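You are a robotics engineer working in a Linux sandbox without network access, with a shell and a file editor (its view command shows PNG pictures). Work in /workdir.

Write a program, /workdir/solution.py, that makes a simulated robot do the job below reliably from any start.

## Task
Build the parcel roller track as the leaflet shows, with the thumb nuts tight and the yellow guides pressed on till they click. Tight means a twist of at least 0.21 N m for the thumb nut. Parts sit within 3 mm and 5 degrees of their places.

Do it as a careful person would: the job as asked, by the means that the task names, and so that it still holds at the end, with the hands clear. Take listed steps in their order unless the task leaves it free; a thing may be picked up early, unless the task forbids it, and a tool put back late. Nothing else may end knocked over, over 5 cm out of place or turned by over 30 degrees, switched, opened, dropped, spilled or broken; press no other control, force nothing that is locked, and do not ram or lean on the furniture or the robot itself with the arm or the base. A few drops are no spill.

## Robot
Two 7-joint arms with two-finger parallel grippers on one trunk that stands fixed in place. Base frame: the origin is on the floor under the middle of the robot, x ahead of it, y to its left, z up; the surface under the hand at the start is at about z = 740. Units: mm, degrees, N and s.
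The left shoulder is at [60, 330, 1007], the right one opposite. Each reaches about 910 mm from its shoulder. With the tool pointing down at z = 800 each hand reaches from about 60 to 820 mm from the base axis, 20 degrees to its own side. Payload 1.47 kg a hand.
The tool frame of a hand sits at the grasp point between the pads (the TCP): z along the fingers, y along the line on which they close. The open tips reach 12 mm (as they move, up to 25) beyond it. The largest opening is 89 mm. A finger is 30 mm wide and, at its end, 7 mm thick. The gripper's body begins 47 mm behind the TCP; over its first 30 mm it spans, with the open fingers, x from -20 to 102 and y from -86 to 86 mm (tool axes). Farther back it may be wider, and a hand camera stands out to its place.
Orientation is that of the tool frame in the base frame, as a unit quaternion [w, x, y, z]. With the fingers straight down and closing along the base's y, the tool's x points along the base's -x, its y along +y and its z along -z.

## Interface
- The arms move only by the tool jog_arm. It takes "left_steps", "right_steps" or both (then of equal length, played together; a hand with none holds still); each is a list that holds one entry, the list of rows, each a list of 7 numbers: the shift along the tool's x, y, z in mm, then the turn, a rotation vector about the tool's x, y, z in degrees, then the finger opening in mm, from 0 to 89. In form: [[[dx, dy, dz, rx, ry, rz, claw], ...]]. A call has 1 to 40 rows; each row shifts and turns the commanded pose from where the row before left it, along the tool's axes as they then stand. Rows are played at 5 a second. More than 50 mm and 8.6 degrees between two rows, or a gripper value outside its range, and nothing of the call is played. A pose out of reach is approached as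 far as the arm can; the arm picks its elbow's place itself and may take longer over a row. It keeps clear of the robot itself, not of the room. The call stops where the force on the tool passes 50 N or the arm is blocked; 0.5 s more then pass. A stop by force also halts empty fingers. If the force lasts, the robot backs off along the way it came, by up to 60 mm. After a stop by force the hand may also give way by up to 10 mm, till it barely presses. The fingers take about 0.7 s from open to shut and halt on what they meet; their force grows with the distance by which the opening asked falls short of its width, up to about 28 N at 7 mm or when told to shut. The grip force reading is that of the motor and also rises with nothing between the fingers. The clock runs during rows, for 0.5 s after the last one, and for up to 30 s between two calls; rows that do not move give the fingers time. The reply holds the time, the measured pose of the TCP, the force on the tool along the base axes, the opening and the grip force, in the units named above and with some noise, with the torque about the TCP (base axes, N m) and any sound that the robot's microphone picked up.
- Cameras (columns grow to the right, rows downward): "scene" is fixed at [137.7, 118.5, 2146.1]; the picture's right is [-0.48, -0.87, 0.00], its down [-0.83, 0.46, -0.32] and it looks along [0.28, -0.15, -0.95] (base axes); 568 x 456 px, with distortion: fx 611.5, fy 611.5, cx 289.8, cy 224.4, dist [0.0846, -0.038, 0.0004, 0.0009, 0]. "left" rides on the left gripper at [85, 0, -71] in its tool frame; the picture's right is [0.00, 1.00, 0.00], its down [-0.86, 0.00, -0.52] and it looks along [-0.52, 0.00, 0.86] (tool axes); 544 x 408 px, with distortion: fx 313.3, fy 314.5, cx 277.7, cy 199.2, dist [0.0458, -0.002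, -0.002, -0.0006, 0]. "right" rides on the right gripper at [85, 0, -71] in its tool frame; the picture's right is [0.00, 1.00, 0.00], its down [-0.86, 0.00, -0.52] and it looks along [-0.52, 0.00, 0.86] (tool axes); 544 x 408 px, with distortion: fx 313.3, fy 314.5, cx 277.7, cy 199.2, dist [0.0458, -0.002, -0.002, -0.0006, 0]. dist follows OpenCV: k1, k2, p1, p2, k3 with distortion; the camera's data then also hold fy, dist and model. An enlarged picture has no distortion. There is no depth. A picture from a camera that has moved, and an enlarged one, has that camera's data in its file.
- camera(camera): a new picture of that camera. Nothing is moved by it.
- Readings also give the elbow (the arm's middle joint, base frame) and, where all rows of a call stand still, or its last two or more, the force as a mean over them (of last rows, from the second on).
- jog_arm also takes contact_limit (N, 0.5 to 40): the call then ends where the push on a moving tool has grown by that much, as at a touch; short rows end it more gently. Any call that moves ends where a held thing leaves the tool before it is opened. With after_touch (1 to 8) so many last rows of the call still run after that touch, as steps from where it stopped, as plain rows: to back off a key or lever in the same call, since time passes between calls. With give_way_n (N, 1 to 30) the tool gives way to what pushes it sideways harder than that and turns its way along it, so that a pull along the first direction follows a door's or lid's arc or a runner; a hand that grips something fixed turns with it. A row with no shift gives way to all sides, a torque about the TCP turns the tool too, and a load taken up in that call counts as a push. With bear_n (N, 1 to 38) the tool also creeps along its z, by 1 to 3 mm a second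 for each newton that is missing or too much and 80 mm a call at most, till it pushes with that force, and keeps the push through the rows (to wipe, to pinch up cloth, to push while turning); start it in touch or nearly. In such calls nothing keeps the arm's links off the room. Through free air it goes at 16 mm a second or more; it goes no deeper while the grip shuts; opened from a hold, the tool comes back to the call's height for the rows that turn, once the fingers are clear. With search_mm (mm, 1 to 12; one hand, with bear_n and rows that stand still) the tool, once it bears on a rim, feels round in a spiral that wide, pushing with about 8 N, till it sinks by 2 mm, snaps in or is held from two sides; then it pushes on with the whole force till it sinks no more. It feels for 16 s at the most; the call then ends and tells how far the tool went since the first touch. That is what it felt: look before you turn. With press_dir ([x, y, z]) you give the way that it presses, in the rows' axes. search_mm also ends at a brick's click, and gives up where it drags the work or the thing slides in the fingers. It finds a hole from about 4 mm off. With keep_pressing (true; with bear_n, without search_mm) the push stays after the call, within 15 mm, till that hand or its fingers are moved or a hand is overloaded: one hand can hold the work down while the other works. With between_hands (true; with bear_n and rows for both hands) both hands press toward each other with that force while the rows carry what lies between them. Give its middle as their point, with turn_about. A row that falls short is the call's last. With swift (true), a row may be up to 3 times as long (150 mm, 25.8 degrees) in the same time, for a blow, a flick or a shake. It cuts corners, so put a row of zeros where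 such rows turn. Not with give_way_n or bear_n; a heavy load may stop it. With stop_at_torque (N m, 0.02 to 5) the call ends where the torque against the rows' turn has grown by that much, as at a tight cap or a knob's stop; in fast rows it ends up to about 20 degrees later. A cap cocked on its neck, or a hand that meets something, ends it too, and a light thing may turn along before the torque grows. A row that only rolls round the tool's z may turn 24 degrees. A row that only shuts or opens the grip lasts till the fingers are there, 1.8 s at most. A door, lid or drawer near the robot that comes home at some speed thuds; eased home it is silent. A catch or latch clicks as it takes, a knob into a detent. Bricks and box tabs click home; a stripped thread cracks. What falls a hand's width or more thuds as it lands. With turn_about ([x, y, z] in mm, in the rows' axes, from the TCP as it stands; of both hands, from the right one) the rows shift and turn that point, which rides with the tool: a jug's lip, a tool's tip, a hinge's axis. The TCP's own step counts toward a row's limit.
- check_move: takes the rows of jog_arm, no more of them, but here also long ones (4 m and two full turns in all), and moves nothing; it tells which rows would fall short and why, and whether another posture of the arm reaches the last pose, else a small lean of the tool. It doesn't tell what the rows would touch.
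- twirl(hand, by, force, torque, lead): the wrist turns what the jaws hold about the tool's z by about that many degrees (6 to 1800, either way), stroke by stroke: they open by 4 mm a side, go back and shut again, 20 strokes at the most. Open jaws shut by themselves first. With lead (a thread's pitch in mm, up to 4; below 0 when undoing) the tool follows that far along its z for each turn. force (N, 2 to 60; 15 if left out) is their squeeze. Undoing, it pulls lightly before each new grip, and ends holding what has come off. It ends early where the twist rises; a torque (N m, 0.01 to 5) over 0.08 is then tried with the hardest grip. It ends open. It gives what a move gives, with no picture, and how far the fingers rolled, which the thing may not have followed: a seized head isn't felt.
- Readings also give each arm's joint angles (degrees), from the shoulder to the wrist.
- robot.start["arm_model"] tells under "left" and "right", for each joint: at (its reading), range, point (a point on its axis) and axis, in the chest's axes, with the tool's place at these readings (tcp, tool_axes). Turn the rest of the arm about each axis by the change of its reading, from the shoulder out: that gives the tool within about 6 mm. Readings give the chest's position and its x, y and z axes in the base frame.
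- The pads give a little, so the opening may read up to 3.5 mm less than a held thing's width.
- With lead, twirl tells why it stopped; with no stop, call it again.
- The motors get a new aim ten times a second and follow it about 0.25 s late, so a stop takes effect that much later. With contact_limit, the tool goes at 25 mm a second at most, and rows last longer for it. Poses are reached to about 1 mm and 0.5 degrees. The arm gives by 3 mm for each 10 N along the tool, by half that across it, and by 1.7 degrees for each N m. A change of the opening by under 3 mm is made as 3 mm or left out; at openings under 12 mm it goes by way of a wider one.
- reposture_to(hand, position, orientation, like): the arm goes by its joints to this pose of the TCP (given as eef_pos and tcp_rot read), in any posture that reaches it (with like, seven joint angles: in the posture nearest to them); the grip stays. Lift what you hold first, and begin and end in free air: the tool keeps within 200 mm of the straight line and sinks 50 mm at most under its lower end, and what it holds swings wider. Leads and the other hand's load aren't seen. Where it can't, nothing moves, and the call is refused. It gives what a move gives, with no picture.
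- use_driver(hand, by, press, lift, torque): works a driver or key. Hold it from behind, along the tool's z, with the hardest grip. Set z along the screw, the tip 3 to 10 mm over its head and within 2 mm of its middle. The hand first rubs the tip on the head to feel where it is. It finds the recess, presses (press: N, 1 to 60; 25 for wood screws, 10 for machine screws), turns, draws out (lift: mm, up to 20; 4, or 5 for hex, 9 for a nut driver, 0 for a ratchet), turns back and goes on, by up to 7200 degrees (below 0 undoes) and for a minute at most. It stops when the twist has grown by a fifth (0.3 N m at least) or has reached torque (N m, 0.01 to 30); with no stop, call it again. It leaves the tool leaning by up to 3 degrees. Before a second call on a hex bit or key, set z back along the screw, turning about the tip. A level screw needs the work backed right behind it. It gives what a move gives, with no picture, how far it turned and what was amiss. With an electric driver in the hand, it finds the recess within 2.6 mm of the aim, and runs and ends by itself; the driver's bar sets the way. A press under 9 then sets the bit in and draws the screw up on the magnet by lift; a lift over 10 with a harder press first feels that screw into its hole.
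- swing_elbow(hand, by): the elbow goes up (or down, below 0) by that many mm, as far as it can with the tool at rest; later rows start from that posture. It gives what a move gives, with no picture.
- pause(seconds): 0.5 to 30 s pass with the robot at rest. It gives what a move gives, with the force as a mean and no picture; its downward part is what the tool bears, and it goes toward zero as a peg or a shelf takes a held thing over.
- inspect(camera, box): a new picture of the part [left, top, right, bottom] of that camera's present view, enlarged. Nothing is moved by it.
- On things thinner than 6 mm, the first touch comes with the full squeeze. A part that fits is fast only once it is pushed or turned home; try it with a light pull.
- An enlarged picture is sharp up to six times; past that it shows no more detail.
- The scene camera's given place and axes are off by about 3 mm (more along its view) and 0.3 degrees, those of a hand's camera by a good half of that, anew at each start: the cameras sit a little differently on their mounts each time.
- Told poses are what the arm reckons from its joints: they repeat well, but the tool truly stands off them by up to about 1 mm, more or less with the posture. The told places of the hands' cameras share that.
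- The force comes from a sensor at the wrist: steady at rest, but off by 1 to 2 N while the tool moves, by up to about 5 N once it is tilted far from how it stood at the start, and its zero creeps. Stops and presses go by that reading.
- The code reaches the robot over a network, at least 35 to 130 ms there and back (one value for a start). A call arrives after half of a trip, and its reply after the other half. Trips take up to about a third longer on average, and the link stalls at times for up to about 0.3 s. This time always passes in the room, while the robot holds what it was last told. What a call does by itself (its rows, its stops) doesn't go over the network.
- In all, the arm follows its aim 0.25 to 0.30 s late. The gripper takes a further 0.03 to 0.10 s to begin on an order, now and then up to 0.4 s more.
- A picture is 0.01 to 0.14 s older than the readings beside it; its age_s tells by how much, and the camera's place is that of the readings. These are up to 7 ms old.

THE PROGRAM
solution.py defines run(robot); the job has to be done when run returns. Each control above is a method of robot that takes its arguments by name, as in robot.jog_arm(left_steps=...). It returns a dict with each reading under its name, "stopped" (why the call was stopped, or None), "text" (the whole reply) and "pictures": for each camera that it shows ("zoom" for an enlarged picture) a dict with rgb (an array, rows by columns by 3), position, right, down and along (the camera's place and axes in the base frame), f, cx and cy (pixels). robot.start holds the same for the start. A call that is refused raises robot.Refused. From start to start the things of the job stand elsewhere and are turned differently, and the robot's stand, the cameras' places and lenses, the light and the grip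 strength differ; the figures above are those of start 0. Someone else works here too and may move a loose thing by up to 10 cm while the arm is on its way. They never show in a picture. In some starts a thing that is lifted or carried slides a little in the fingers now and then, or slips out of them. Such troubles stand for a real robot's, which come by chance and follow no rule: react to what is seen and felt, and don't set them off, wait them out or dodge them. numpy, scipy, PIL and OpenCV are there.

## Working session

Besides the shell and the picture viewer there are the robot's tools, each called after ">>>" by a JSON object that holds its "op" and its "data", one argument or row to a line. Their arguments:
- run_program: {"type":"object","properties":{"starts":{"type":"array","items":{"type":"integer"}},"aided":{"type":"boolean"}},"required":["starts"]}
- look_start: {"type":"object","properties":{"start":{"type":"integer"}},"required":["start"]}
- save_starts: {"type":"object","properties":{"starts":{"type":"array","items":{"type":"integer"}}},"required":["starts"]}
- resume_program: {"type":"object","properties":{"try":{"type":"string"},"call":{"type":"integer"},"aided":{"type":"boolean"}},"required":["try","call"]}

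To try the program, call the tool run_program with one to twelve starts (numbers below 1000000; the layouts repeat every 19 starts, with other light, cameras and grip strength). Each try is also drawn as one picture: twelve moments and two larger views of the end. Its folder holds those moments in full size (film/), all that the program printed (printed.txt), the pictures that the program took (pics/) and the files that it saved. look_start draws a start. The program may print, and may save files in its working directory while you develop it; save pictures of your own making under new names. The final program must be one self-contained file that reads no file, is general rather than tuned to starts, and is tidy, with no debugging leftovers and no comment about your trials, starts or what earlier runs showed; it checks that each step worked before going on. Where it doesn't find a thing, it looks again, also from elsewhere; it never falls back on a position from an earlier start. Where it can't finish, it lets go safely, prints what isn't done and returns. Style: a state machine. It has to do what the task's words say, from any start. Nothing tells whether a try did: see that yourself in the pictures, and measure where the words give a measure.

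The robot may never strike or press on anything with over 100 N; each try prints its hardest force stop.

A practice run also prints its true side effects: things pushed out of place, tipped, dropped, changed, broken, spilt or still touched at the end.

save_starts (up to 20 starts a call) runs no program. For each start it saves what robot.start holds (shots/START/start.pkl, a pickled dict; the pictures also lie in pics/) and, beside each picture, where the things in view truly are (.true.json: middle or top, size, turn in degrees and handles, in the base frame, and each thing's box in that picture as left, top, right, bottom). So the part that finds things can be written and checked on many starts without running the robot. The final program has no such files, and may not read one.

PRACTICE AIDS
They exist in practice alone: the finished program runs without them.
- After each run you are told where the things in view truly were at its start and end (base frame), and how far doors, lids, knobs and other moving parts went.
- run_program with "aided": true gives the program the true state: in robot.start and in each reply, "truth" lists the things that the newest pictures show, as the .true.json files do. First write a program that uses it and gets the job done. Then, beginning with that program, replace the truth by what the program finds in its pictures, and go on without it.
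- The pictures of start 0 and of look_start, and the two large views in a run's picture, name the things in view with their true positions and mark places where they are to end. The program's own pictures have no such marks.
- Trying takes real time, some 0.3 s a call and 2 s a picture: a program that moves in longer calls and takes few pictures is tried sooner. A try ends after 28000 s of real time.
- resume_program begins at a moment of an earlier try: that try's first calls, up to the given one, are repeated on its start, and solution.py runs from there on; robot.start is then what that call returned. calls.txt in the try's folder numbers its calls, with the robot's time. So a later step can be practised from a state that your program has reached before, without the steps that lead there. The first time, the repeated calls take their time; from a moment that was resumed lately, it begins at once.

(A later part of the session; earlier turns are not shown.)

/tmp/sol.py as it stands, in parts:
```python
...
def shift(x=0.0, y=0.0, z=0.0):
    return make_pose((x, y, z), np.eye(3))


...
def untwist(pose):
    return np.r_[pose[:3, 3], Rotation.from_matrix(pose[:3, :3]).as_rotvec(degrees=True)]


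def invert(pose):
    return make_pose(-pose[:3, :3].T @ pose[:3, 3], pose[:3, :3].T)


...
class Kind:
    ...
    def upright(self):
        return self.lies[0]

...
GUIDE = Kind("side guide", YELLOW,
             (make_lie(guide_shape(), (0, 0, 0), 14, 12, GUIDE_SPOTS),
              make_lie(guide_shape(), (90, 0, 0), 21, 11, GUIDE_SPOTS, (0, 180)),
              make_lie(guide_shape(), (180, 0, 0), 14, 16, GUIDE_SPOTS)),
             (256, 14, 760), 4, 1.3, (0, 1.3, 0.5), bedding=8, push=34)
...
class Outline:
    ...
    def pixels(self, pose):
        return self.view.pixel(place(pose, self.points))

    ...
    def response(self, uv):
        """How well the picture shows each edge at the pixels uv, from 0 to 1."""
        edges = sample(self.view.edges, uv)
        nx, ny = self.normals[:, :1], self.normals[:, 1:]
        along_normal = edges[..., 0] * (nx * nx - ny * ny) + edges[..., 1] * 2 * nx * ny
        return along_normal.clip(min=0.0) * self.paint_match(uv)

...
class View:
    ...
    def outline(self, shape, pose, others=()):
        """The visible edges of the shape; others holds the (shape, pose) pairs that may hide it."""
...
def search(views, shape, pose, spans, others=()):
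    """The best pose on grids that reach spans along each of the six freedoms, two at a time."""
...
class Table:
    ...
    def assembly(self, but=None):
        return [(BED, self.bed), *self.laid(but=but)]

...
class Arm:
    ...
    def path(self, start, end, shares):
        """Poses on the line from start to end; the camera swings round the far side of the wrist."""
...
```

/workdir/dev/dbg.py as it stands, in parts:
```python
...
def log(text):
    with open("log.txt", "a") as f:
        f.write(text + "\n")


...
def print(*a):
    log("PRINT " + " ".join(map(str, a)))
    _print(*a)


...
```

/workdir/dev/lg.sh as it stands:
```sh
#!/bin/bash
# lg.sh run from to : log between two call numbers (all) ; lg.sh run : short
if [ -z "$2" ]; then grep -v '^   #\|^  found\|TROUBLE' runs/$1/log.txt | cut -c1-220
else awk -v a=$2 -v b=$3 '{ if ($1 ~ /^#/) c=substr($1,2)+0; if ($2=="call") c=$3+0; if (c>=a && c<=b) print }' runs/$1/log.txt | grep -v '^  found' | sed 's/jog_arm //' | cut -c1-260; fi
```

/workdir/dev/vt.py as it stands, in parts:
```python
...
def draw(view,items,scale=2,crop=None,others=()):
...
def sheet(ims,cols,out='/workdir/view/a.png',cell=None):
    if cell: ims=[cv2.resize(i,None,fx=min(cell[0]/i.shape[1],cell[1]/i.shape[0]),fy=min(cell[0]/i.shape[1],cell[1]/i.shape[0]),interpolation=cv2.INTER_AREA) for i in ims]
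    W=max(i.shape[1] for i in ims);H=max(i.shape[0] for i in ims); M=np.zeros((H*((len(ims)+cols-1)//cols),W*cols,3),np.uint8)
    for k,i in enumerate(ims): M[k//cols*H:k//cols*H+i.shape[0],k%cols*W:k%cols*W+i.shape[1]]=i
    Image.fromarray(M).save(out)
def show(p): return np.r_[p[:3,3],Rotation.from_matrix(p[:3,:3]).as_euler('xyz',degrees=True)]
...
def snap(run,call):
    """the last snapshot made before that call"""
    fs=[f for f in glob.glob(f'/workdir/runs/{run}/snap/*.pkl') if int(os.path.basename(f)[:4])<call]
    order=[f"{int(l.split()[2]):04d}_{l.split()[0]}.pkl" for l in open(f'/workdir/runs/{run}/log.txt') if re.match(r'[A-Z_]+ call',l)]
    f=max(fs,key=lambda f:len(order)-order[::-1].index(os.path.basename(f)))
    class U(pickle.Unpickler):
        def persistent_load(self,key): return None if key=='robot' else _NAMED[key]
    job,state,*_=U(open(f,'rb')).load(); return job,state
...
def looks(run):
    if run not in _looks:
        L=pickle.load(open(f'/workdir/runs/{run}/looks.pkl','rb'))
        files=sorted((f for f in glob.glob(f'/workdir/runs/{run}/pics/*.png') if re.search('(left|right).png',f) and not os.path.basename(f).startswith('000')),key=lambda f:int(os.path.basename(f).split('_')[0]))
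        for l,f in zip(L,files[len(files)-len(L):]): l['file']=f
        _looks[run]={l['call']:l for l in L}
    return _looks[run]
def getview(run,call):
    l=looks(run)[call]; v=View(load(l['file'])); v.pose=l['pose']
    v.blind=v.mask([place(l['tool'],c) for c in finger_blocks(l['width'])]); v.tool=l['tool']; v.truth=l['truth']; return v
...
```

```bash
cd /workdir; grep calibrate runs/022_*/log.txt | cut -c1-150; cat > /tmp/v1.py <<'E'
import sys; sys.path.insert(0,'/workdir/dev')
from vt import *
ims=[]
for run,call in (('022_start5',300),('022_start15',332),('022_start12',298),('022_start8',316)):
    L=looks(run); call=min(L,key=lambda c:abs(c-call))
    v=getview(run,call); job,st=snap(run,call)
    pose=v.tool@job.held
    print(run,call,st,show(job.held),show(pose))
    for t in v.truth:
        if 'guide' in t['name']: print({k:t[k] for k in t if k!='box'})
    ims.append(draw(v,[(GUIDE.upright.shape,pose)],scale=1.5))
sheet(ims,2)
E
python /tmp/v1.py
```

```text
runs/022_start10/log.txt:  calibrate right match 0.88/48 [-0.03, -0.4, -1.22, 0.0, 0.0, -0.02]
runs/022_start10/log.txt:  calibrate left match 0.86/48 [-0.2, 1.61, -3.79, -0.0, -0.0, -0.11]
runs/022_start11/log.txt:  calibrate right match 0.80/48 [0.27, 0.59, 0.58, 0.0, -0.0, -0.13]
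runs/022_start11/log.txt:  calibrate left match 0.79/48 [-0.93, 0.02, -0.68, 0.0, -0.0, -0.12]
runs/022_start12/log.txt:  calibrate right match 0.90/48 [1.63, 2.35, 0.28, -0.0, -0.0, 0.0]
runs/022_start12/log.txt:  calibrate left match 0.61/46 [-0.86, 1.86, -1.97, 0.0, -0.0, -0.03]
runs/022_start13/log.txt:  calibrate right match 0.86/46 [-0.87, -1.42, 1.68, -0.0, -0.01, -0.25]
runs/022_start13/log.txt:  calibrate left match 0.47/46 None
runs/022_start13/log.txt:  calibrate left match 0.82/46 [1.17, -0.44, 2.96, 0.0, 0.0, -0.01]
runs/022_start15/log.txt:  calibrate right match 0.73/48 [0.14, -1.43, -2.53, 0.0, -0.0, -0.1]
runs/022_start15/log.txt:  calibrate left match 0.89/48 [-0.58, -1.23, -0.69, 0.0, -0.0, -0.16]
runs/022_start17/log.txt:  calibrate right match 0.86/48 [-0.85, 0.75, -1.14, 0.0, 0.0, 0.08]
runs/022_start17/log.txt:  calibrate left match 0.36/48 None
runs/022_start17/log.txt:  calibrate left match 0.33/48 None
runs/022_start17/log.txt:  calibrate left match 0.38/48 None
runs/022_start17/log.txt:  calibrate left match 0.59/47 [0.13, 1.73, 3.87, 0.0, -0.0, -0.06]
runs/022_start5/log.txt:  calibrate right match 0.83/48 [0.89, -0.84, -3.13, 0.0, -0.0, -0.1]
runs/022_start5/log.txt:  calibrate left match 0.59/48 [-0.95, 0.13, -3.98, -0.0, 0.0, -0.02]
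runs/022_start8/log.txt:  calibrate right match 0.89/48 [0.45, 0.88, -3.97, -0.0, -0.0, -0.06]
runs/022_start8/log.txt:  calibrate left match 0.85/48 [-1.09, -2.06, -2.05, 0.0, 0.0, 0.03]
022_start5 300 State.PLACE [-55.07  -0.    22.84 180.     0.16   0.  ] [651.14 -16.97 810.85   0.08   0.25 -89.6 ]
{'name': 'side guide', 'centre': [535.0, -375.0, 759.0], 'size': [256.0, 14.0, 21.0], 'yaw': 0.0, 'tilt': 0, 'foot_top_z': [749.0, 770.0]}
{'name': 'side guide', 'centre': [651.0, -19.0, 812.0], 'size': [256.0, 14.0, 21.0], 'yaw': -90.0, 'tilt': 1, 'foot_top_z': [801.0, 823.0]}
022_start15 332 State.PLACE [-55.2   0.   23.  180.    0.    0. ] [ 748.38 -171.17  810.84   -0.     -0.16  -89.35]
{'name': 'side guide', 'centre': [748.0, -171.0, 811.0], 'size': [256.0, 14.0, 21.0], 'yaw': -89.0, 'tilt': 0, 'foot_top_z': [800.0, 822.0]}
{'name': 'side guide', 'centre': [657.0, -636.0, 758.0], 'size': [256.0, 14.0, 21.0], 'yaw': -144.0, 'tilt': 5, 'foot_top_z': [740.0, 776.0]}
022_start12 298 State.PLACE [-54.7  -0.   22.9 180.   -0.    0. ] [699.91 -20.7  811.7    0.16   0.   -89.84]
{'name': 'side guide', 'centre': [585.0, -375.0, 759.0], 'size': [256.0, 14.0, 21.0], 'yaw': 0.0, 'tilt': 0, 'foot_top_z': [749.0, 770.0]}
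{'name': 'side guide', 'centre': [700.0, -20.0, 812.0], 'size': [256.0, 14.0, 21.0], 'yaw': -90.0, 'tilt': 0, 'foot_top_z': [801.0, 823.0]}
022_start8 316 State.PLACE [-55.36  -0.    23.48 180.    -0.23   0.  ] [ 749.46 -169.64  811.62    0.      0.23  -90.16]
{'name': 'side guide', 'centre': [624.0, -619.0, 759.0], 'size': [256.0, 14.0, 21.0], 'yaw': 173.0, 'tilt': 0, 'foot_top_z': [749.0, 770.0]}
{'name': 'side guide', 'centre': [750.0, -169.0, 812.0], 'size': [256.0, 14.0, 21.0], 'yaw': -90.0, 'tilt': 0, 'foot_top_z': [801.0, 823.0]}
```

View /workdir/view/a.png

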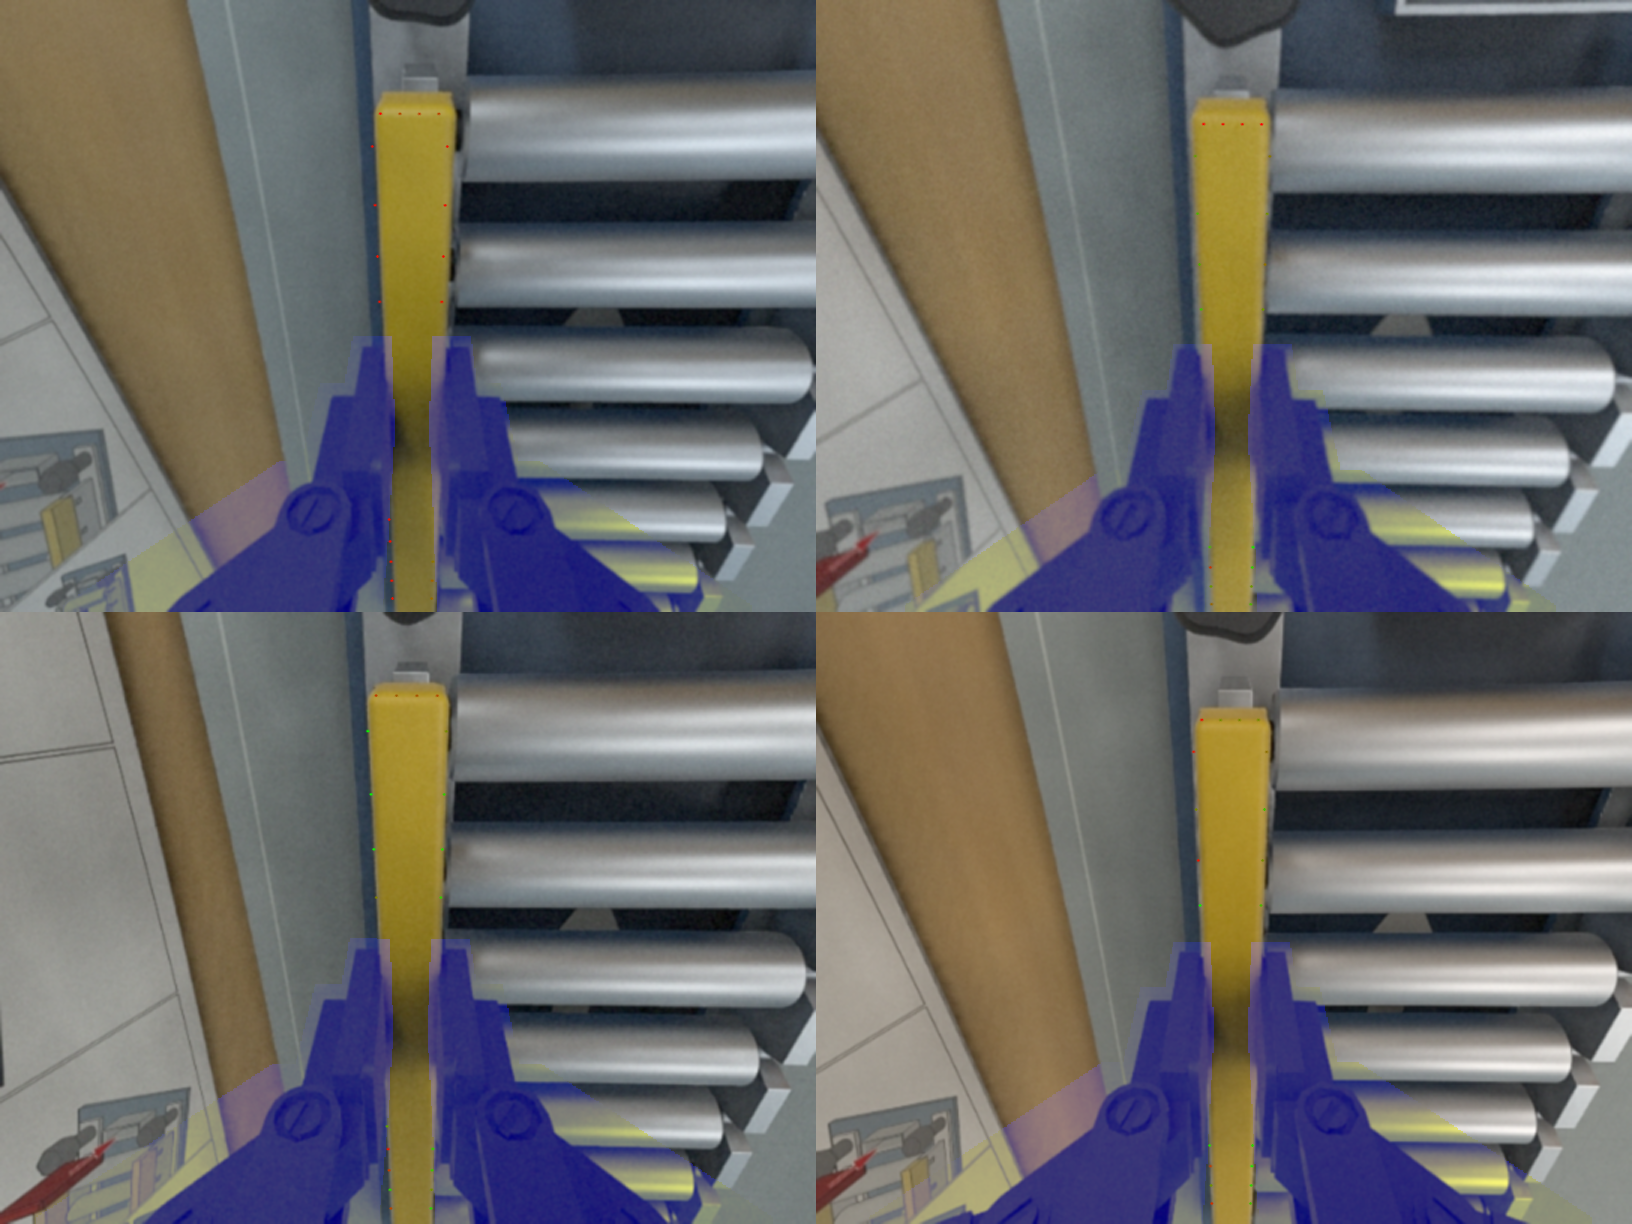

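```bash
cd /workdir; cat dev/reheld.py dev/relook.py; cat > /tmp/v2.py <<'E'
import sys; sys.path.insert(0,'/workdir/dev')
from vt import *
ims=[]
for run,call in (('022_start5',310),('022_start15',342)):
    L=looks(run); call=min(L,key=lambda c:abs(c-call))
    v=getview(run,call); job,st=snap(run,call+1)
    pose=job.table.bed@job.slot.found
    print(run,call,st,show(pose),show(job.table.bed))
    for t in v.truth:
        if 'guide' in t['name'] or 'bed' in t['name'] or 'rail' in t['name']: print({k:t[k] for k in t if k!='box'})
    ims.append(draw(v,[(GUIDE.upright.shape,pose)],scale=3,crop=25))
sheet(ims,1)
E
python /tmp/v2.py
```

```text
import sys,time; sys.path.insert(0,'/workdir/dev')
from vt import *
import sol
F=[]; old=sol.refine
def rf(*a,**k):
    r=old(*a,**k); F.append(r); return r
sol.refine=rf
for run in sys.argv[1:]:
  for call,l in looks(run).items():
    job,state=snap(run,call)
    if job.held is None: continue
    v=getview(run,call); T=v.tool; q=Rotation.from_matrix(T[:3,:3]).as_quat()
    job.arm.reading={**job.arm.reading,job.arm.side+'_eef_pos':T[:3,3],job.arm.side+'_tcp_rot':[q[3],*q[:3]]}
    b=job.held; F.clear(); t=time.time(); ok=job.locate_held(v)
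    print(call,job.part.kind.name,ok,[round(f.match,2) for f in F],untwist(invert(b)@job.held).round(1),round(time.time()-t,2))
# LOOK and APPROACH again, offline, against the truth
import sys,time; sys.path.insert(0,'/workdir/dev')
from vt import *
import sol
B=[]; ob=sol.best_fit
def bf(*a):
    r=ob(*a); B.append(r[1]); return r
sol.best_fit=bf
kinds=sys.argv[1].split(',')
for run in sys.argv[2:]:
  q=None
  for c in looks(run):
    job,state=snap(run,c)
    if state not in (State.LOOK,State.APPROACH) or not any(k in job.part.kind.name for k in kinds): continue
    v=getview(run,c); T=job.table; k=job.part.kind; t0=time.time()
    if state is State.LOOK:
        p,f=fit_best(v,k,look_alikes(k,job.part.pose),T,True); q=sol.fit_closely([v],p,T); cu=v; m=f.match
    else:
        if q is None: continue
        shape=q.lie.shape; f=refine([v],shape,search([v],shape,q.pose,(5,5,0,0,0,2),T.assembly()),(3,*LEVEL_SPREAD[1:]),T.assembly()); m=f.match
        q=sol.fit_closely([cu,v],replace(q,pose=f.pose),T)
    tr=min((t for t in v.truth if NM[k.name]==t['name']),key=lambda t:math.dist(t['centre'],q.pose[:3,3]),default=None)
    print(run[-7:],c,state.name[:4],k.name[-5:],f'{m:.2f} {B[-1].match:.2f} L{k.lies.index(q.lie)}',show(q.pose).round(1),'err',(q.pose[:3,3]-tr['centre']).round(1) if tr else None,tr and tr.get('tilt'),f'{time.time()-t0:.1f}s')
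022_start5 310 State.PRESS [649.6  -17.06 798.23  -0.     1.08 -89.71] [582.81 -18.53 756.96  -0.     0.   -89.72]
{'name': 'notched rail', 'centre': [650.0, -19.0, 773.0], 'size': [332.0, 26.0, 34.0], 'yaw': 90.0, 'tilt': 0, 'foot_top_z': [756.0, 790.0]}
{'name': 'notched rail', 'centre': [519.0, -20.0, 773.0], 'size': [332.0, 26.0, 34.0], 'yaw': 90.0, 'tilt': 0, 'foot_top_z': [756.0, 790.0]}
{'name': 'side guide', 'centre': [535.0, -375.0, 759.0], 'size': [256.0, 14.0, 21.0], 'yaw': 0.0, 'tilt': 0, 'foot_top_z': [749.0, 770.0]}
{'name': 'side guide', 'centre': [650.0, -15.0, 795.0], 'size': [256.0, 14.0, 21.0], 'yaw': -90.0, 'tilt': 0, 'foot_top_z': [785.0, 806.0]}
022_start15 342 State.PRESS [ 749.8  -170.91  796.96   -0.     -0.21  -89.72] [ 683.62 -170.8   756.32   -0.     -0.    -89.92]
{'name': 'notched rail', 'centre': [749.0, -170.0, 773.0], 'size': [332.0, 26.0, 34.0], 'yaw': 90.0, 'tilt': 0, 'foot_top_z': [756.0, 790.0]}
{'name': 'notched rail', 'centre': [618.0, -171.0, 773.0], 'size': [332.0, 26.0, 34.0], 'yaw': 90.0, 'tilt': 0, 'foot_top_z': [756.0, 790.0]}
{'name': 'side guide', 'centre': [750.0, -175.0, 795.0], 'size': [256.0, 14.0, 21.0], 'yaw': -90.0, 'tilt': 0, 'foot_top_z': [785.0, 806.0]}
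{'name': 'side guide', 'centre': [657.0, -636.0, 758.0], 'size': [256.0, 14.0, 21.0], 'yaw': -144.0, 'tilt': 5, 'foot_top_z': [740.0, 776.0]}
```

View /workdir/view/a.png

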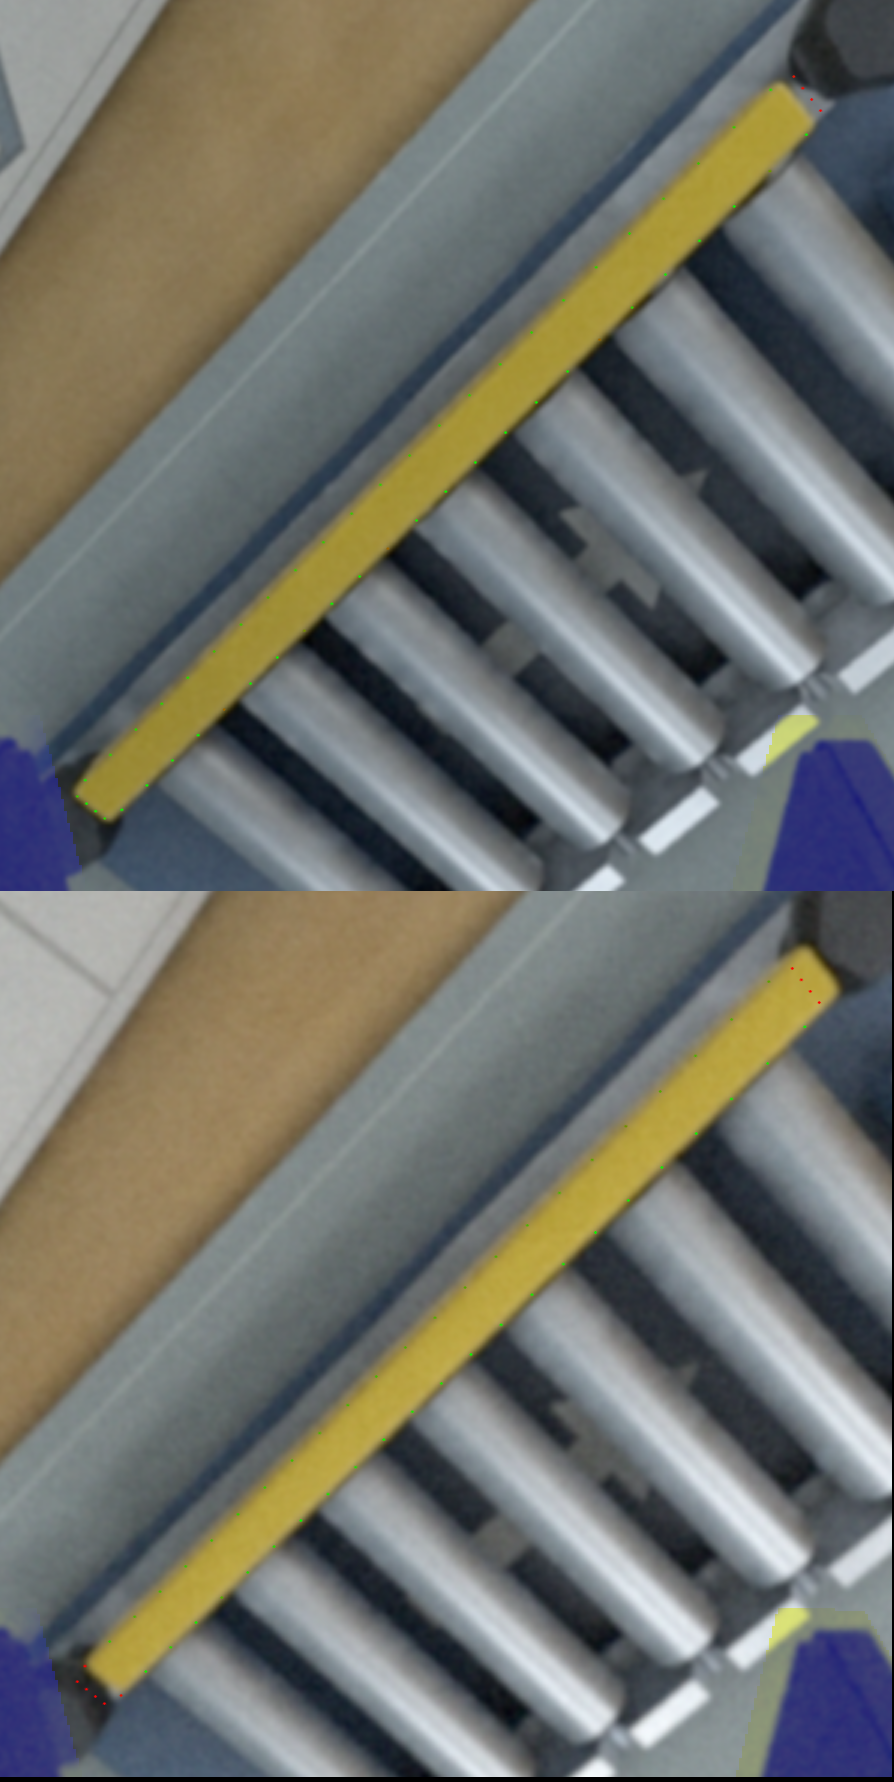

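```bash
cd /workdir; cat > /tmp/v3.py <<'E'
import sys; sys.path.insert(0,'/workdir/dev')
from vt import *
for run,call in (('022_start5',310),('022_start15',342)):
    v=getview(run,call); job,st=snap(run,call+1); j0,_=snap(run,call)
    T=job.table; slot=job.slot; shape=GUIDE.upright.shape
    exp=T.bed@j0.slot.found; others=T.assembly(but=slot)
    r=search([v],shape,exp,(15,6,0,0,0,2),others); print('search',untwist(invert(exp)@r))
    o=v.outline(shape,exp,others); end=np.abs(o.points[:,0])>127
    print(o.weights[end],o.weights.sum())
    base=r@shift(-untwist(invert(exp)@r)[0])
    for x in np.arange(-7,7.1,1):
        resp=o.response(o.pixels(base@shift(x))[:,None])[:,0]*o.weights
        print(x,resp[end&(o.points[:,0]>0)].sum().round(2),resp[end&(o.points[:,0]<0)].sum().round(2),resp[~end].sum().round(2))
E
python /tmp/v3.py
```

```text
search [-4.    0.86  0.    0.    0.    0.  ]
[1.   1.   1.   1.   0.96 0.97 0.97 0.98] 51.08797538781941
-7.0 0.01 0.04 35.11
-6.0 0.09 0.75 36.22
-5.0 1.32 1.8 37.06
-4.0 2.92 3.26 36.75
-3.0 0.96 3.54 36.07
-2.0 0.13 2.71 35.95
-1.0 0.17 0.65 35.74
0.0 0.2 0.06 34.98
1.0 0.22 0.01 33.45
2.0 0.16 0.0 33.75
3.0 0.13 0.0 34.23
4.0 0.06 0.0 33.83
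5.0 0.02 0.0 34.35
6.0 0.03 0.0 34.8
7.0 0.11 0.0 34.74
search [ 6. -0.  0.  0.  0.  0.]
[1.   1.   1.   1.   0.96 0.97 0.97 0.98] 51.08974558791148
-7.0 0.02 0.07 33.49
-6.0 0.01 0.09 33.56
-5.0 0.01 0.14 33.35
-4.0 0.0 0.16 33.18
-3.0 0.0 0.2 33.11
-2.0 0.0 0.16 32.89
-1.0 0.01 0.07 33.08
0.0 0.0 0.0 33.59
1.0 0.0 0.02 33.68
2.0 0.0 0.11 33.75
3.0 0.04 0.53 33.94
4.0 0.88 1.95 34.65
5.0 2.31 2.52 34.71
6.0 3.52 2.54 35.0
7.0 2.07 1.25 35.05
```

```bash
cd /workdir; dev/lg.sh 022_start15 245 259 | cut -c1-330; echo; dev/lg.sh 022_start15 332 356 | cut -c1-200; grep -h "stopped in row 11" runs/022_start15/printed.txt | head -2
```

```text
   #245 camera right
  track match 0.60/492 change [0.19, -0.12, 0.33, 0.0, 0.0, -0.02] bed [683.7, -170.5, 756.4, 0.0, -0.0, -89.9]
  laid roller match 0.47/71 off-home [0.3, -0.2, -0.1, 0.0, 0.0, 0.2] misfit [ 0.1 -0.1  0.1]
CHOOSE call 245 t=740 cpu=53 slot 10 roller
LOOK call 245 t=740 cpu=53 slot 11 roller
  plan PLACE left cost 4.3 open 45 tool-in-part [-36.7, 0.0, 20.0, 180.0, -20.0, 0.0] grip [686.3, 186.0, 781.5, 180.0, -20.0, 0.4] goal [683.9, -132.8, 778.4, -0.0, -0.0, 0.1] slack 150,30
   #246 t=742.7 r n=7  p=[523.6, -206.5, 959.8] F=[0.4, 0.1, 0.4] T=[-0.02, 0.05, 0.0] w=88.7  
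   #247 t=745.2 reposture_to r n=0  p=[261.4, -519.4, 1000.2] F=[0.3, 0.0, 0.6] T=[-0.01, 0.04, 0.01] w=88.7  
   #248 t=747.0 reposture_to l n=0  p=[528.1, 222.9, 959.0] F=[-0.4, -0.4, -0.2] T=[0.06, -0.05, 0.0] w=88.7  
   #249 t=749.1 l n=7  p=[697.6, 186.0, 878.1] F=[-0.2, 0.4, 0.4] T=[-0.03, -0.01, 0.01] w=88.7  
   #250 camera left
  calibrate left match 0.89/48 [-0.58, -1.23, -0.69, 0.0, -0.0, -0.16]
  closely roller lie 0 match 0.51/72 [723.2, 185.1, 761.6, 0.0, 0.0, 0.2] from [723.2, 185.1, 761.6, 0.0, 0.0, 0.2]
APPROACH call 250 t=749 cpu=53 slot 11 roller
  plan PLACE left cost 3.8 open 45 tool-in-part [-36.7, 0.0, 20.0, 180.0, -20.0, 0.0] grip [686.5, 185.0, 781.5, 180.0, -20.0, 0.2] goal [683.9, -132.8, 778.4, -0.0, -0.0, 0.1] slack 150,30
   #251 t=751.3 l n=4  p=[686.4, 184.8, 837.8] F=[-0.4, 0.4, 1.0] T=[-0.04, 0.01, -0.01] w=45.2  
   #252 camera left
  closely roller lie 0 match 0.53/151 [723.2, 185.2, 761.6, 0.0, 0.0, 0.2] from [723.1, 185.3, 761.6, 0.0, 0.0, 0.3]
GRIP call 252 t=751 cpu=54 slot 11 roller
   #253 t=753.0 l n=3  p=[686.6, 185.2, 802.2] F=[-0.2, 0.1, 0.8] T=[-0.01, 0.02, 0.01] w=45.2  
   #254 t=754.8 l n=6 {'contact_limit': 4.0} p=[686.6, 184.7, 781.2] F=[-0.1, 0.4, 0.8] T=[-0.02, 0.03, 0.0] w=45.2  
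   #255 t=756.1 l n=2  p=[686.5, 184.9, 781.1] F=[-0.3, 0.6, 0.9] T=[-0.03, -0.02, 0.01] w=24.4  
PLACE call 255 t=756 cpu=54 slot 11 roller
   #256 t=759.3 l n=22  p=[671.5, 66.7, 839.7] F=[-0.2, 0.4, 0.7] T=[-0.04, 0.0, 0.0] w=0.0 stopped in row 11 (left hand): the held thing left the tool; the commanded pose is now the measured one 
PRINT Trouble in PLACE: the left arm stopped: stopped in row 11 (left hand): the held thing left the tool; the commanded pose is now the measured one
!! TROUBLE in PLACE
RECOVER call 256 t=759 cpu=54 slot 11 roller
   #257 t=760.6 l n=2  p=[671.2, 66.5, 839.6] F=[-0.1, 0.3, 0.6] T=[-0.02, 0.01, 0.0] w=6.1  
   #258 t=763.6 l n=11  p=[500.3, 140.1, 959.9] F=[0.0, -0.3, -0.1] T=[0.06, -0.01, 0.01] w=88.4  
   #259 t=766.4 reposture_to l n=0  p=[260.9, 519.8, 999.5] F=[0.2, -0.2, 0.0] T=[0.04, 0.03, 0.01] w=88.4  
SURVEY call 259 t=766 cpu=54 slot 11 roller

   #332 camera right
  held [0.4, 0.51] change [-4.8, -0.1, 0.0, 0.0, -0.0, 0.2] pose [748.2, -166.4, 810.8, -0.0, -0.2, -89.2]
  track match 0.60/118 change [-0.58, 0.27, -0.48, -0.0, 0.0, -0.04] bed [683.4, -171.2, 756.1, -0.0, 0.0, -89.9]
   #333 t=888.5 r n=2  p=[749.3, -231.2, 827.6] F=[0.4, -0.1, 0.3] T=[-0.04, 0.04, 0.0] w=13.6  
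   #334 t=890.6 r n=9 {'contact_limit': 3.0} p=[749.7, -230.7, 818.3] F=[0.0, 0.0, 2.2] T=[-0.09, 0.13, -0.03] w=13.6 stopped in row 7 (right hand): the force on the tool changed by as much as was ask
   #335 t=891.9 r n=3  p=[750.0, -230.7, 818.3] F=[-0.8, -0.4, 4.9] T=[-0.01, 0.14, 0.0] w=13.6  
   #336 t=893.2 r n=3  p=[749.9, -230.7, 818.3] F=[-0.3, 0.1, 7.0] T=[-0.03, 0.12, 0.01] w=13.6  
   #337 t=894.5 r n=3  p=[750.0, -230.7, 818.3] F=[-3.2, 0.1, 10.0] T=[-0.02, 0.24, -0.01] w=13.6  
   #338 t=895.7 r n=3  p=[749.9, -230.7, 818.3] F=[-2.5, -0.3, 10.9] T=[-0.01, 0.22, 0.0] w=13.6  
   #339 t=897.0 r n=3  p=[749.9, -230.7, 818.3] F=[0.8, 0.1, 1.2] T=[-0.04, 0.09, 0.01] w=13.6  
   #340 t=898.3 r n=2  p=[749.9, -230.7, 818.2] F=[0.6, 0.0, 0.8] T=[-0.02, 0.08, 0.01] w=19.7  
CHECK call 340 t=898 cpu=66 slot 14 side guide
   #341 t=901.5 r n=12  p=[736.4, -158.7, 953.9] F=[0.6, 0.3, 1.0] T=[-0.04, 0.1, -0.03] w=88.4  
   #342 camera right
  track match 0.59/275 change [-0.42, 0.18, 0.26, -0.0, -0.0, -0.02] bed [683.6, -170.8, 756.3, -0.0, -0.0, -89.9]
  laid side guide match 0.27/51 off-home [0.2, 0.2, 1.1, 0.0, -0.2, 0.2] misfit [0.3 1.1 0.2]
PRESS call 342 t=902 cpu=66 slot 14 side guide
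   #343 t=904.7 r n=11  p=[758.7, -168.7, 853.3] F=[0.4, 0.2, 0.5] T=[-0.05, 0.06, 0.0] w=0.0  
   #344 t=908.0 r n=15 {'contact_limit': 3.0} p=[759.8, -168.9, 832.6] F=[0.3, 0.2, 1.1] T=[-0.05, 0.11, 0.0] w=0.0 stopped in row 13 (right hand): the force on the tool changed by as much as was aske
   #345 t=909.3 r n=3  p=[760.3, -169.0, 832.7] F=[-0.7, -0.7, 5.1] T=[-0.07, 0.16, 0.01] w=0.0  
   #346 t=910.6 r n=3  p=[761.4, -168.9, 832.9] F=[-1.4, -1.1, 9.3] T=[-0.08, 0.22, 0.02] w=0.0  
   #347 t=911.9 r n=3  p=[761.9, -169.0, 833.1] F=[-1.6, -1.1, 13.1] T=[-0.05, 0.24, 0.0] w=0.0  
   #348 t=913.2 r n=3  p=[762.4, -169.1, 833.2] F=[-1.5, -1.0, 16.6] T=[-0.04, 0.26, 0.0] w=0.0  
   #349 t=914.5 r n=3  p=[764.3, -169.2, 833.0] F=[0.6, -1.2, 20.1] T=[-0.04, 0.25, 0.03] w=0.0  
   #350 t=915.7 r n=3  p=[765.5, -169.0, 832.9] F=[0.7, -1.0, 23.8] T=[-0.06, 0.32, -0.01] w=0.0  
   #351 t=917.0 r n=3  p=[765.7, -169.0, 832.9] F=[-1.5, -1.2, 28.1] T=[-0.06, 0.4, -0.01] w=0.0  
   #352 t=918.3 r n=3  p=[765.9, -169.0, 832.8] F=[-3.6, -1.8, 31.9] T=[-0.06, 0.49, 0.0] w=0.0  
   #353 t=919.6 r n=3  p=[765.9, -169.0, 832.8] F=[-2.3, -1.5, 32.2] T=[-0.04, 0.45, -0.02] w=0.0  
   #354 t=920.8 r n=3  p=[766.0, -169.0, 832.8] F=[-3.6, -1.8, 34.4] T=[-0.04, 0.51, 0.0] w=0.0  
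   #355 t=922.6 r n=3  p=[766.9, -169.3, 832.9] F=[0.8, 0.3, 1.2] T=[-0.05, 0.12, 0.0] w=0.0 stopped in row 3 (right hand): the arm was blocked; the commanded pose is now the measured one 
PRINT Trouble in PRESS: the right arm stopped: stopped in row 3 (right hand): the arm was blocked; the commanded pose is now the measured one
!! TROUBLE in PRESS
RECOVER call 355 t=923 cpu=66 slot 14 side guide
   #356 t=923.9 r n=2  p=[767.8, -170.3, 833.6] F=[1.0, -1.1, 3.1] T=[-0.05, 0.07, 0.02] w=5.5  
Trouble in PLACE: the left arm stopped: stopped in row 11 (left hand): the held thing left the tool; the commanded pose is now the measured one
```

```bash
cd /workdir; python - <<'E'
import re,glob,numpy as np,collections
W=collections.defaultdict(list)
for f in glob.glob('runs/022_*/log.txt'):
    L=open(f).read().split('\n')
    for i,l in enumerate(L):
        m=re.match(r'PLACE call \d+ .* slot \d+ (.*)',l)
        if m:
            F=[eval(re.search(r'F=(\[.*?\])',x)[1]) for x in (L[i-1],L[i+1]) if 'F=' in x]
            if len(F)==2: W[m[1]].append(F[0][2]-F[1][2])
for k,v in W.items(): print(k,np.percentile(v,[0,25,50,75,100]).round(1),len(v))
E
dev/lg.sh 022_start17 | grep -n -m3 TROUBLE; grep -n -m1 -B42 'PRINT' runs/022_start17/log.txt | cut -c1-190
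```

```text
rail [2.  2.3 2.4 4.2 6.9] 16
thumb nut [-0.1  0.2  0.4  0.5  1.1] 33
roller [0.2 1.1 1.2 1.4 2. ] 50
side guide [-1.4  0.5  0.6  0.8  3.4] 12
end stop [-0.1  0.6  0.7  0.7  0.7] 5
244-   #149 camera left
245-  held [0.56, 0.48, 0.22, 0.23] change [-0.5, 0.0, 0.2, 0.0, -0.0, -0.0] pose [746.3, 30.1, 801.7, 0.1, -0.0, -29.6]
246-  track match 0.36/129 change [-1.07, -0.17, 0.09, -0.0, 0.0, 0.02] bed [683.0, -120.9, 757.0, 0.0, 0.0, -89.8]
247-   #150 t=406.5 jog_arm l n=2  p=[741.6, 37.9, 821.1] F=[0.1, 0.0, 2.0] T=[0.05, -0.02, 0.02] w=30.8  
248-   #151 t=407.7 jog_arm l n=10 {'contact_limit': 3.0} p=[741.2, 37.9, 821.2] F=[0.1, -0.1, 1.2] T=[0.04, 0.02, 0.01] w=30.8 stopped in row 3 (left hand): the force on the tool changed by
249-   #152 t=408.8 jog_arm l n=2  p=[741.2, 37.9, 824.8] F=[0.1, -0.3, 0.1] T=[0.05, 0.03, 0.01] w=30.8  
250-   #153 camera left
251-  held [0.66, 0.68, 0.2, 0.27] change [0.2, 0.1, -0.1, -0.0, 0.1, -0.0] pose [748.3, 33.4, 801.9, 0.1, 0.1, -29.6]
252-  track match 0.36/122 change [1.25, 0.19, -0.09, 0.0, -0.0, 0.03] bed [683.2, -122.1, 756.9, 0.0, 0.0, -89.8]
253-   #154 t=410.1 jog_arm l n=2  p=[742.1, 32.8, 821.0] F=[0.8, -0.2, 2.8] T=[0.04, 0.02, 0.0] w=30.8  
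254-   #155 t=411.3 jog_arm l n=10 {'contact_limit': 3.0} p=[741.9, 32.8, 821.0] F=[-0.1, 0.1, 1.3] T=[0.04, 0.07, -0.01] w=30.8 stopped in row 3 (left hand): the force on the tool changed b
255-   #156 t=412.3 jog_arm l n=2  p=[742.0, 32.8, 824.8] F=[0.3, -0.1, -0.1] T=[0.01, 0.05, -0.01] w=30.8  
256-   #157 camera left
257-  held [0.7, 0.7, 0.15, 0.28] change [-0.0, -0.0, -0.0, 0.0, 0.0, -0.0] pose [748.8, 28.2, 801.8, -0.2, 0.5, -30.1]
258-  track match 0.36/120 change [-0.17, -0.05, -0.1, 0.0, -0.0, 0.02] bed [683.1, -121.9, 756.8, 0.0, 0.0, -89.7]
259-   #158 t=413.8 jog_arm l n=2  p=[743.4, 35.5, 819.0] F=[0.2, 0.2, 0.2] T=[0.02, 0.03, 0.01] w=30.8  
260-   #159 t=415.3 jog_arm l n=10 {'contact_limit': 3.0} p=[743.6, 36.0, 814.4] F=[0.0, 0.2, 0.5] T=[0.04, 0.02, 0.02] w=30.8 stopped in row 4 (left hand): the force on the tool changed by 
261-   #160 t=416.6 jog_arm l n=3  p=[743.1, 35.4, 826.1] F=[-0.2, 0.0, -0.1] T=[-0.02, -0.02, 0.0] w=30.8  
262-   #161 camera left
263-  held [0.64, 0.65, 0.15, 0.3] change [-0.1, -0.1, -0.2, 0.0, 0.1, -0.0] pose [749.8, 30.8, 802.9, -0.1, 0.4, -30.1]
264-  track match 0.36/116 change [-0.03, -0.03, 0.05, -0.0, -0.0, 0.09] bed [683.1, -121.9, 756.9, 0.0, 0.0, -89.6]
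265-   #162 t=418.0 jog_arm l n=2  p=[738.9, 36.5, 821.0] F=[0.9, -0.8, 2.6] T=[0.03, -0.03, 0.01] w=30.8  
266-   #163 t=419.2 jog_arm l n=10 {'contact_limit': 3.0} p=[738.7, 36.7, 821.0] F=[0.2, -0.3, 1.5] T=[0.03, 0.0, 0.0] w=30.8 stopped in row 3 (left hand): the force on the tool changed by a
267-   #164 t=420.3 jog_arm l n=2  p=[738.2, 36.5, 825.7] F=[0.0, -0.2, 0.0] T=[0.04, 0.03, 0.0] w=30.8  
268-   #165 camera left
269-  held [0.64, 0.59, 0.18, 0.3] change [-0.0, 0.1, -0.0, -0.0, 0.0, -0.0] pose [745.1, 32.1, 802.5, 0.2, 0.1, -29.4]
270-  track match 0.30/124 change [-0.82, 0.11, -0.07, -0.0, 0.0, -0.06] bed [683.2, -121.1, 756.8, 0.0, 0.0, -89.7]
271-   #166 t=421.8 jog_arm l n=3  p=[744.2, 34.7, 821.2] F=[0.9, -0.6, 2.5] T=[0.04, 0.0, 0.01] w=30.8  
272-   #167 t=422.9 jog_arm l n=10 {'contact_limit': 3.0} p=[743.9, 34.8, 821.2] F=[0.0, -0.1, 1.6] T=[0.05, 0.03, 0.01] w=30.8 stopped in row 2 (left hand): the force on the tool changed by
273-   #168 t=424.0 jog_arm l n=2  p=[744.0, 34.8, 825.2] F=[0.1, -0.2, -0.1] T=[0.03, 0.02, 0.0] w=30.8  
274-   #169 camera left
275-  held [0.68, 0.58, 0.18, 0.31] change [0.1, -0.0, 0.2, 0.0, -0.0, -0.0] pose [751.0, 30.0, 802.2, -0.3, -0.1, -29.6]
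276-  track match 0.36/119 change [0.91, -0.15, 0.1, 0.0, 0.0, 0.0] bed [683.0, -122.0, 756.9, 0.0, 0.0, -89.7]
277-   #170 t=425.3 jog_arm l n=2  p=[740.1, 32.6, 821.1] F=[0.6, 0.3, 2.8] T=[0.05, 0.01, 0.0] w=30.8  
278-   #171 t=426.6 jog_arm l n=10 {'contact_limit': 3.0} p=[739.8, 32.5, 821.1] F=[0.1, -0.1, 1.1] T=[0.04, 0.04, 0.0] w=30.8 stopped in row 3 (left hand): the force on the tool changed by 
279-   #172 t=427.6 jog_arm l n=2  p=[739.6, 32.5, 824.7] F=[0.0, -0.1, -0.1] T=[0.01, 0.02, 0.0] w=30.8  
280-   #173 camera left
281-  held [0.6, 0.43, 0.25, 0.29] change [-0.0, 0.1, 0.2, -0.0, -0.0, -0.0] pose [746.7, 28.0, 801.9, 0.3, 0.1, -30.0]
282-  track match 0.35/125 change [-0.19, 0.06, -0.12, 0.0, -0.0, -0.01] bed [683.1, -121.8, 756.8, 0.0, 0.0, -89.7]
283-   #174 t=429.1 jog_arm l n=3  p=[742.9, 37.0, 819.5] F=[0.0, -1.5, 0.7] T=[0.02, -0.03, 0.02] w=30.8  
284-   #175 t=430.5 jog_arm l n=10 {'contact_limit': 3.0} p=[742.2, 36.6, 814.2] F=[-0.2, -1.2, 0.9] T=[-0.04, 0.04, -0.02] w=30.8 stopped in row 4 (left hand): the force on the tool changed
285-   #176 t=431.8 jog_arm l n=3  p=[740.3, 37.6, 814.5] F=[3.0, -3.8, -10.8] T=[0.0, -0.08, 0.04] w=30.8  
286:PRINT Trouble in PLACE: the left arm fell short
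```

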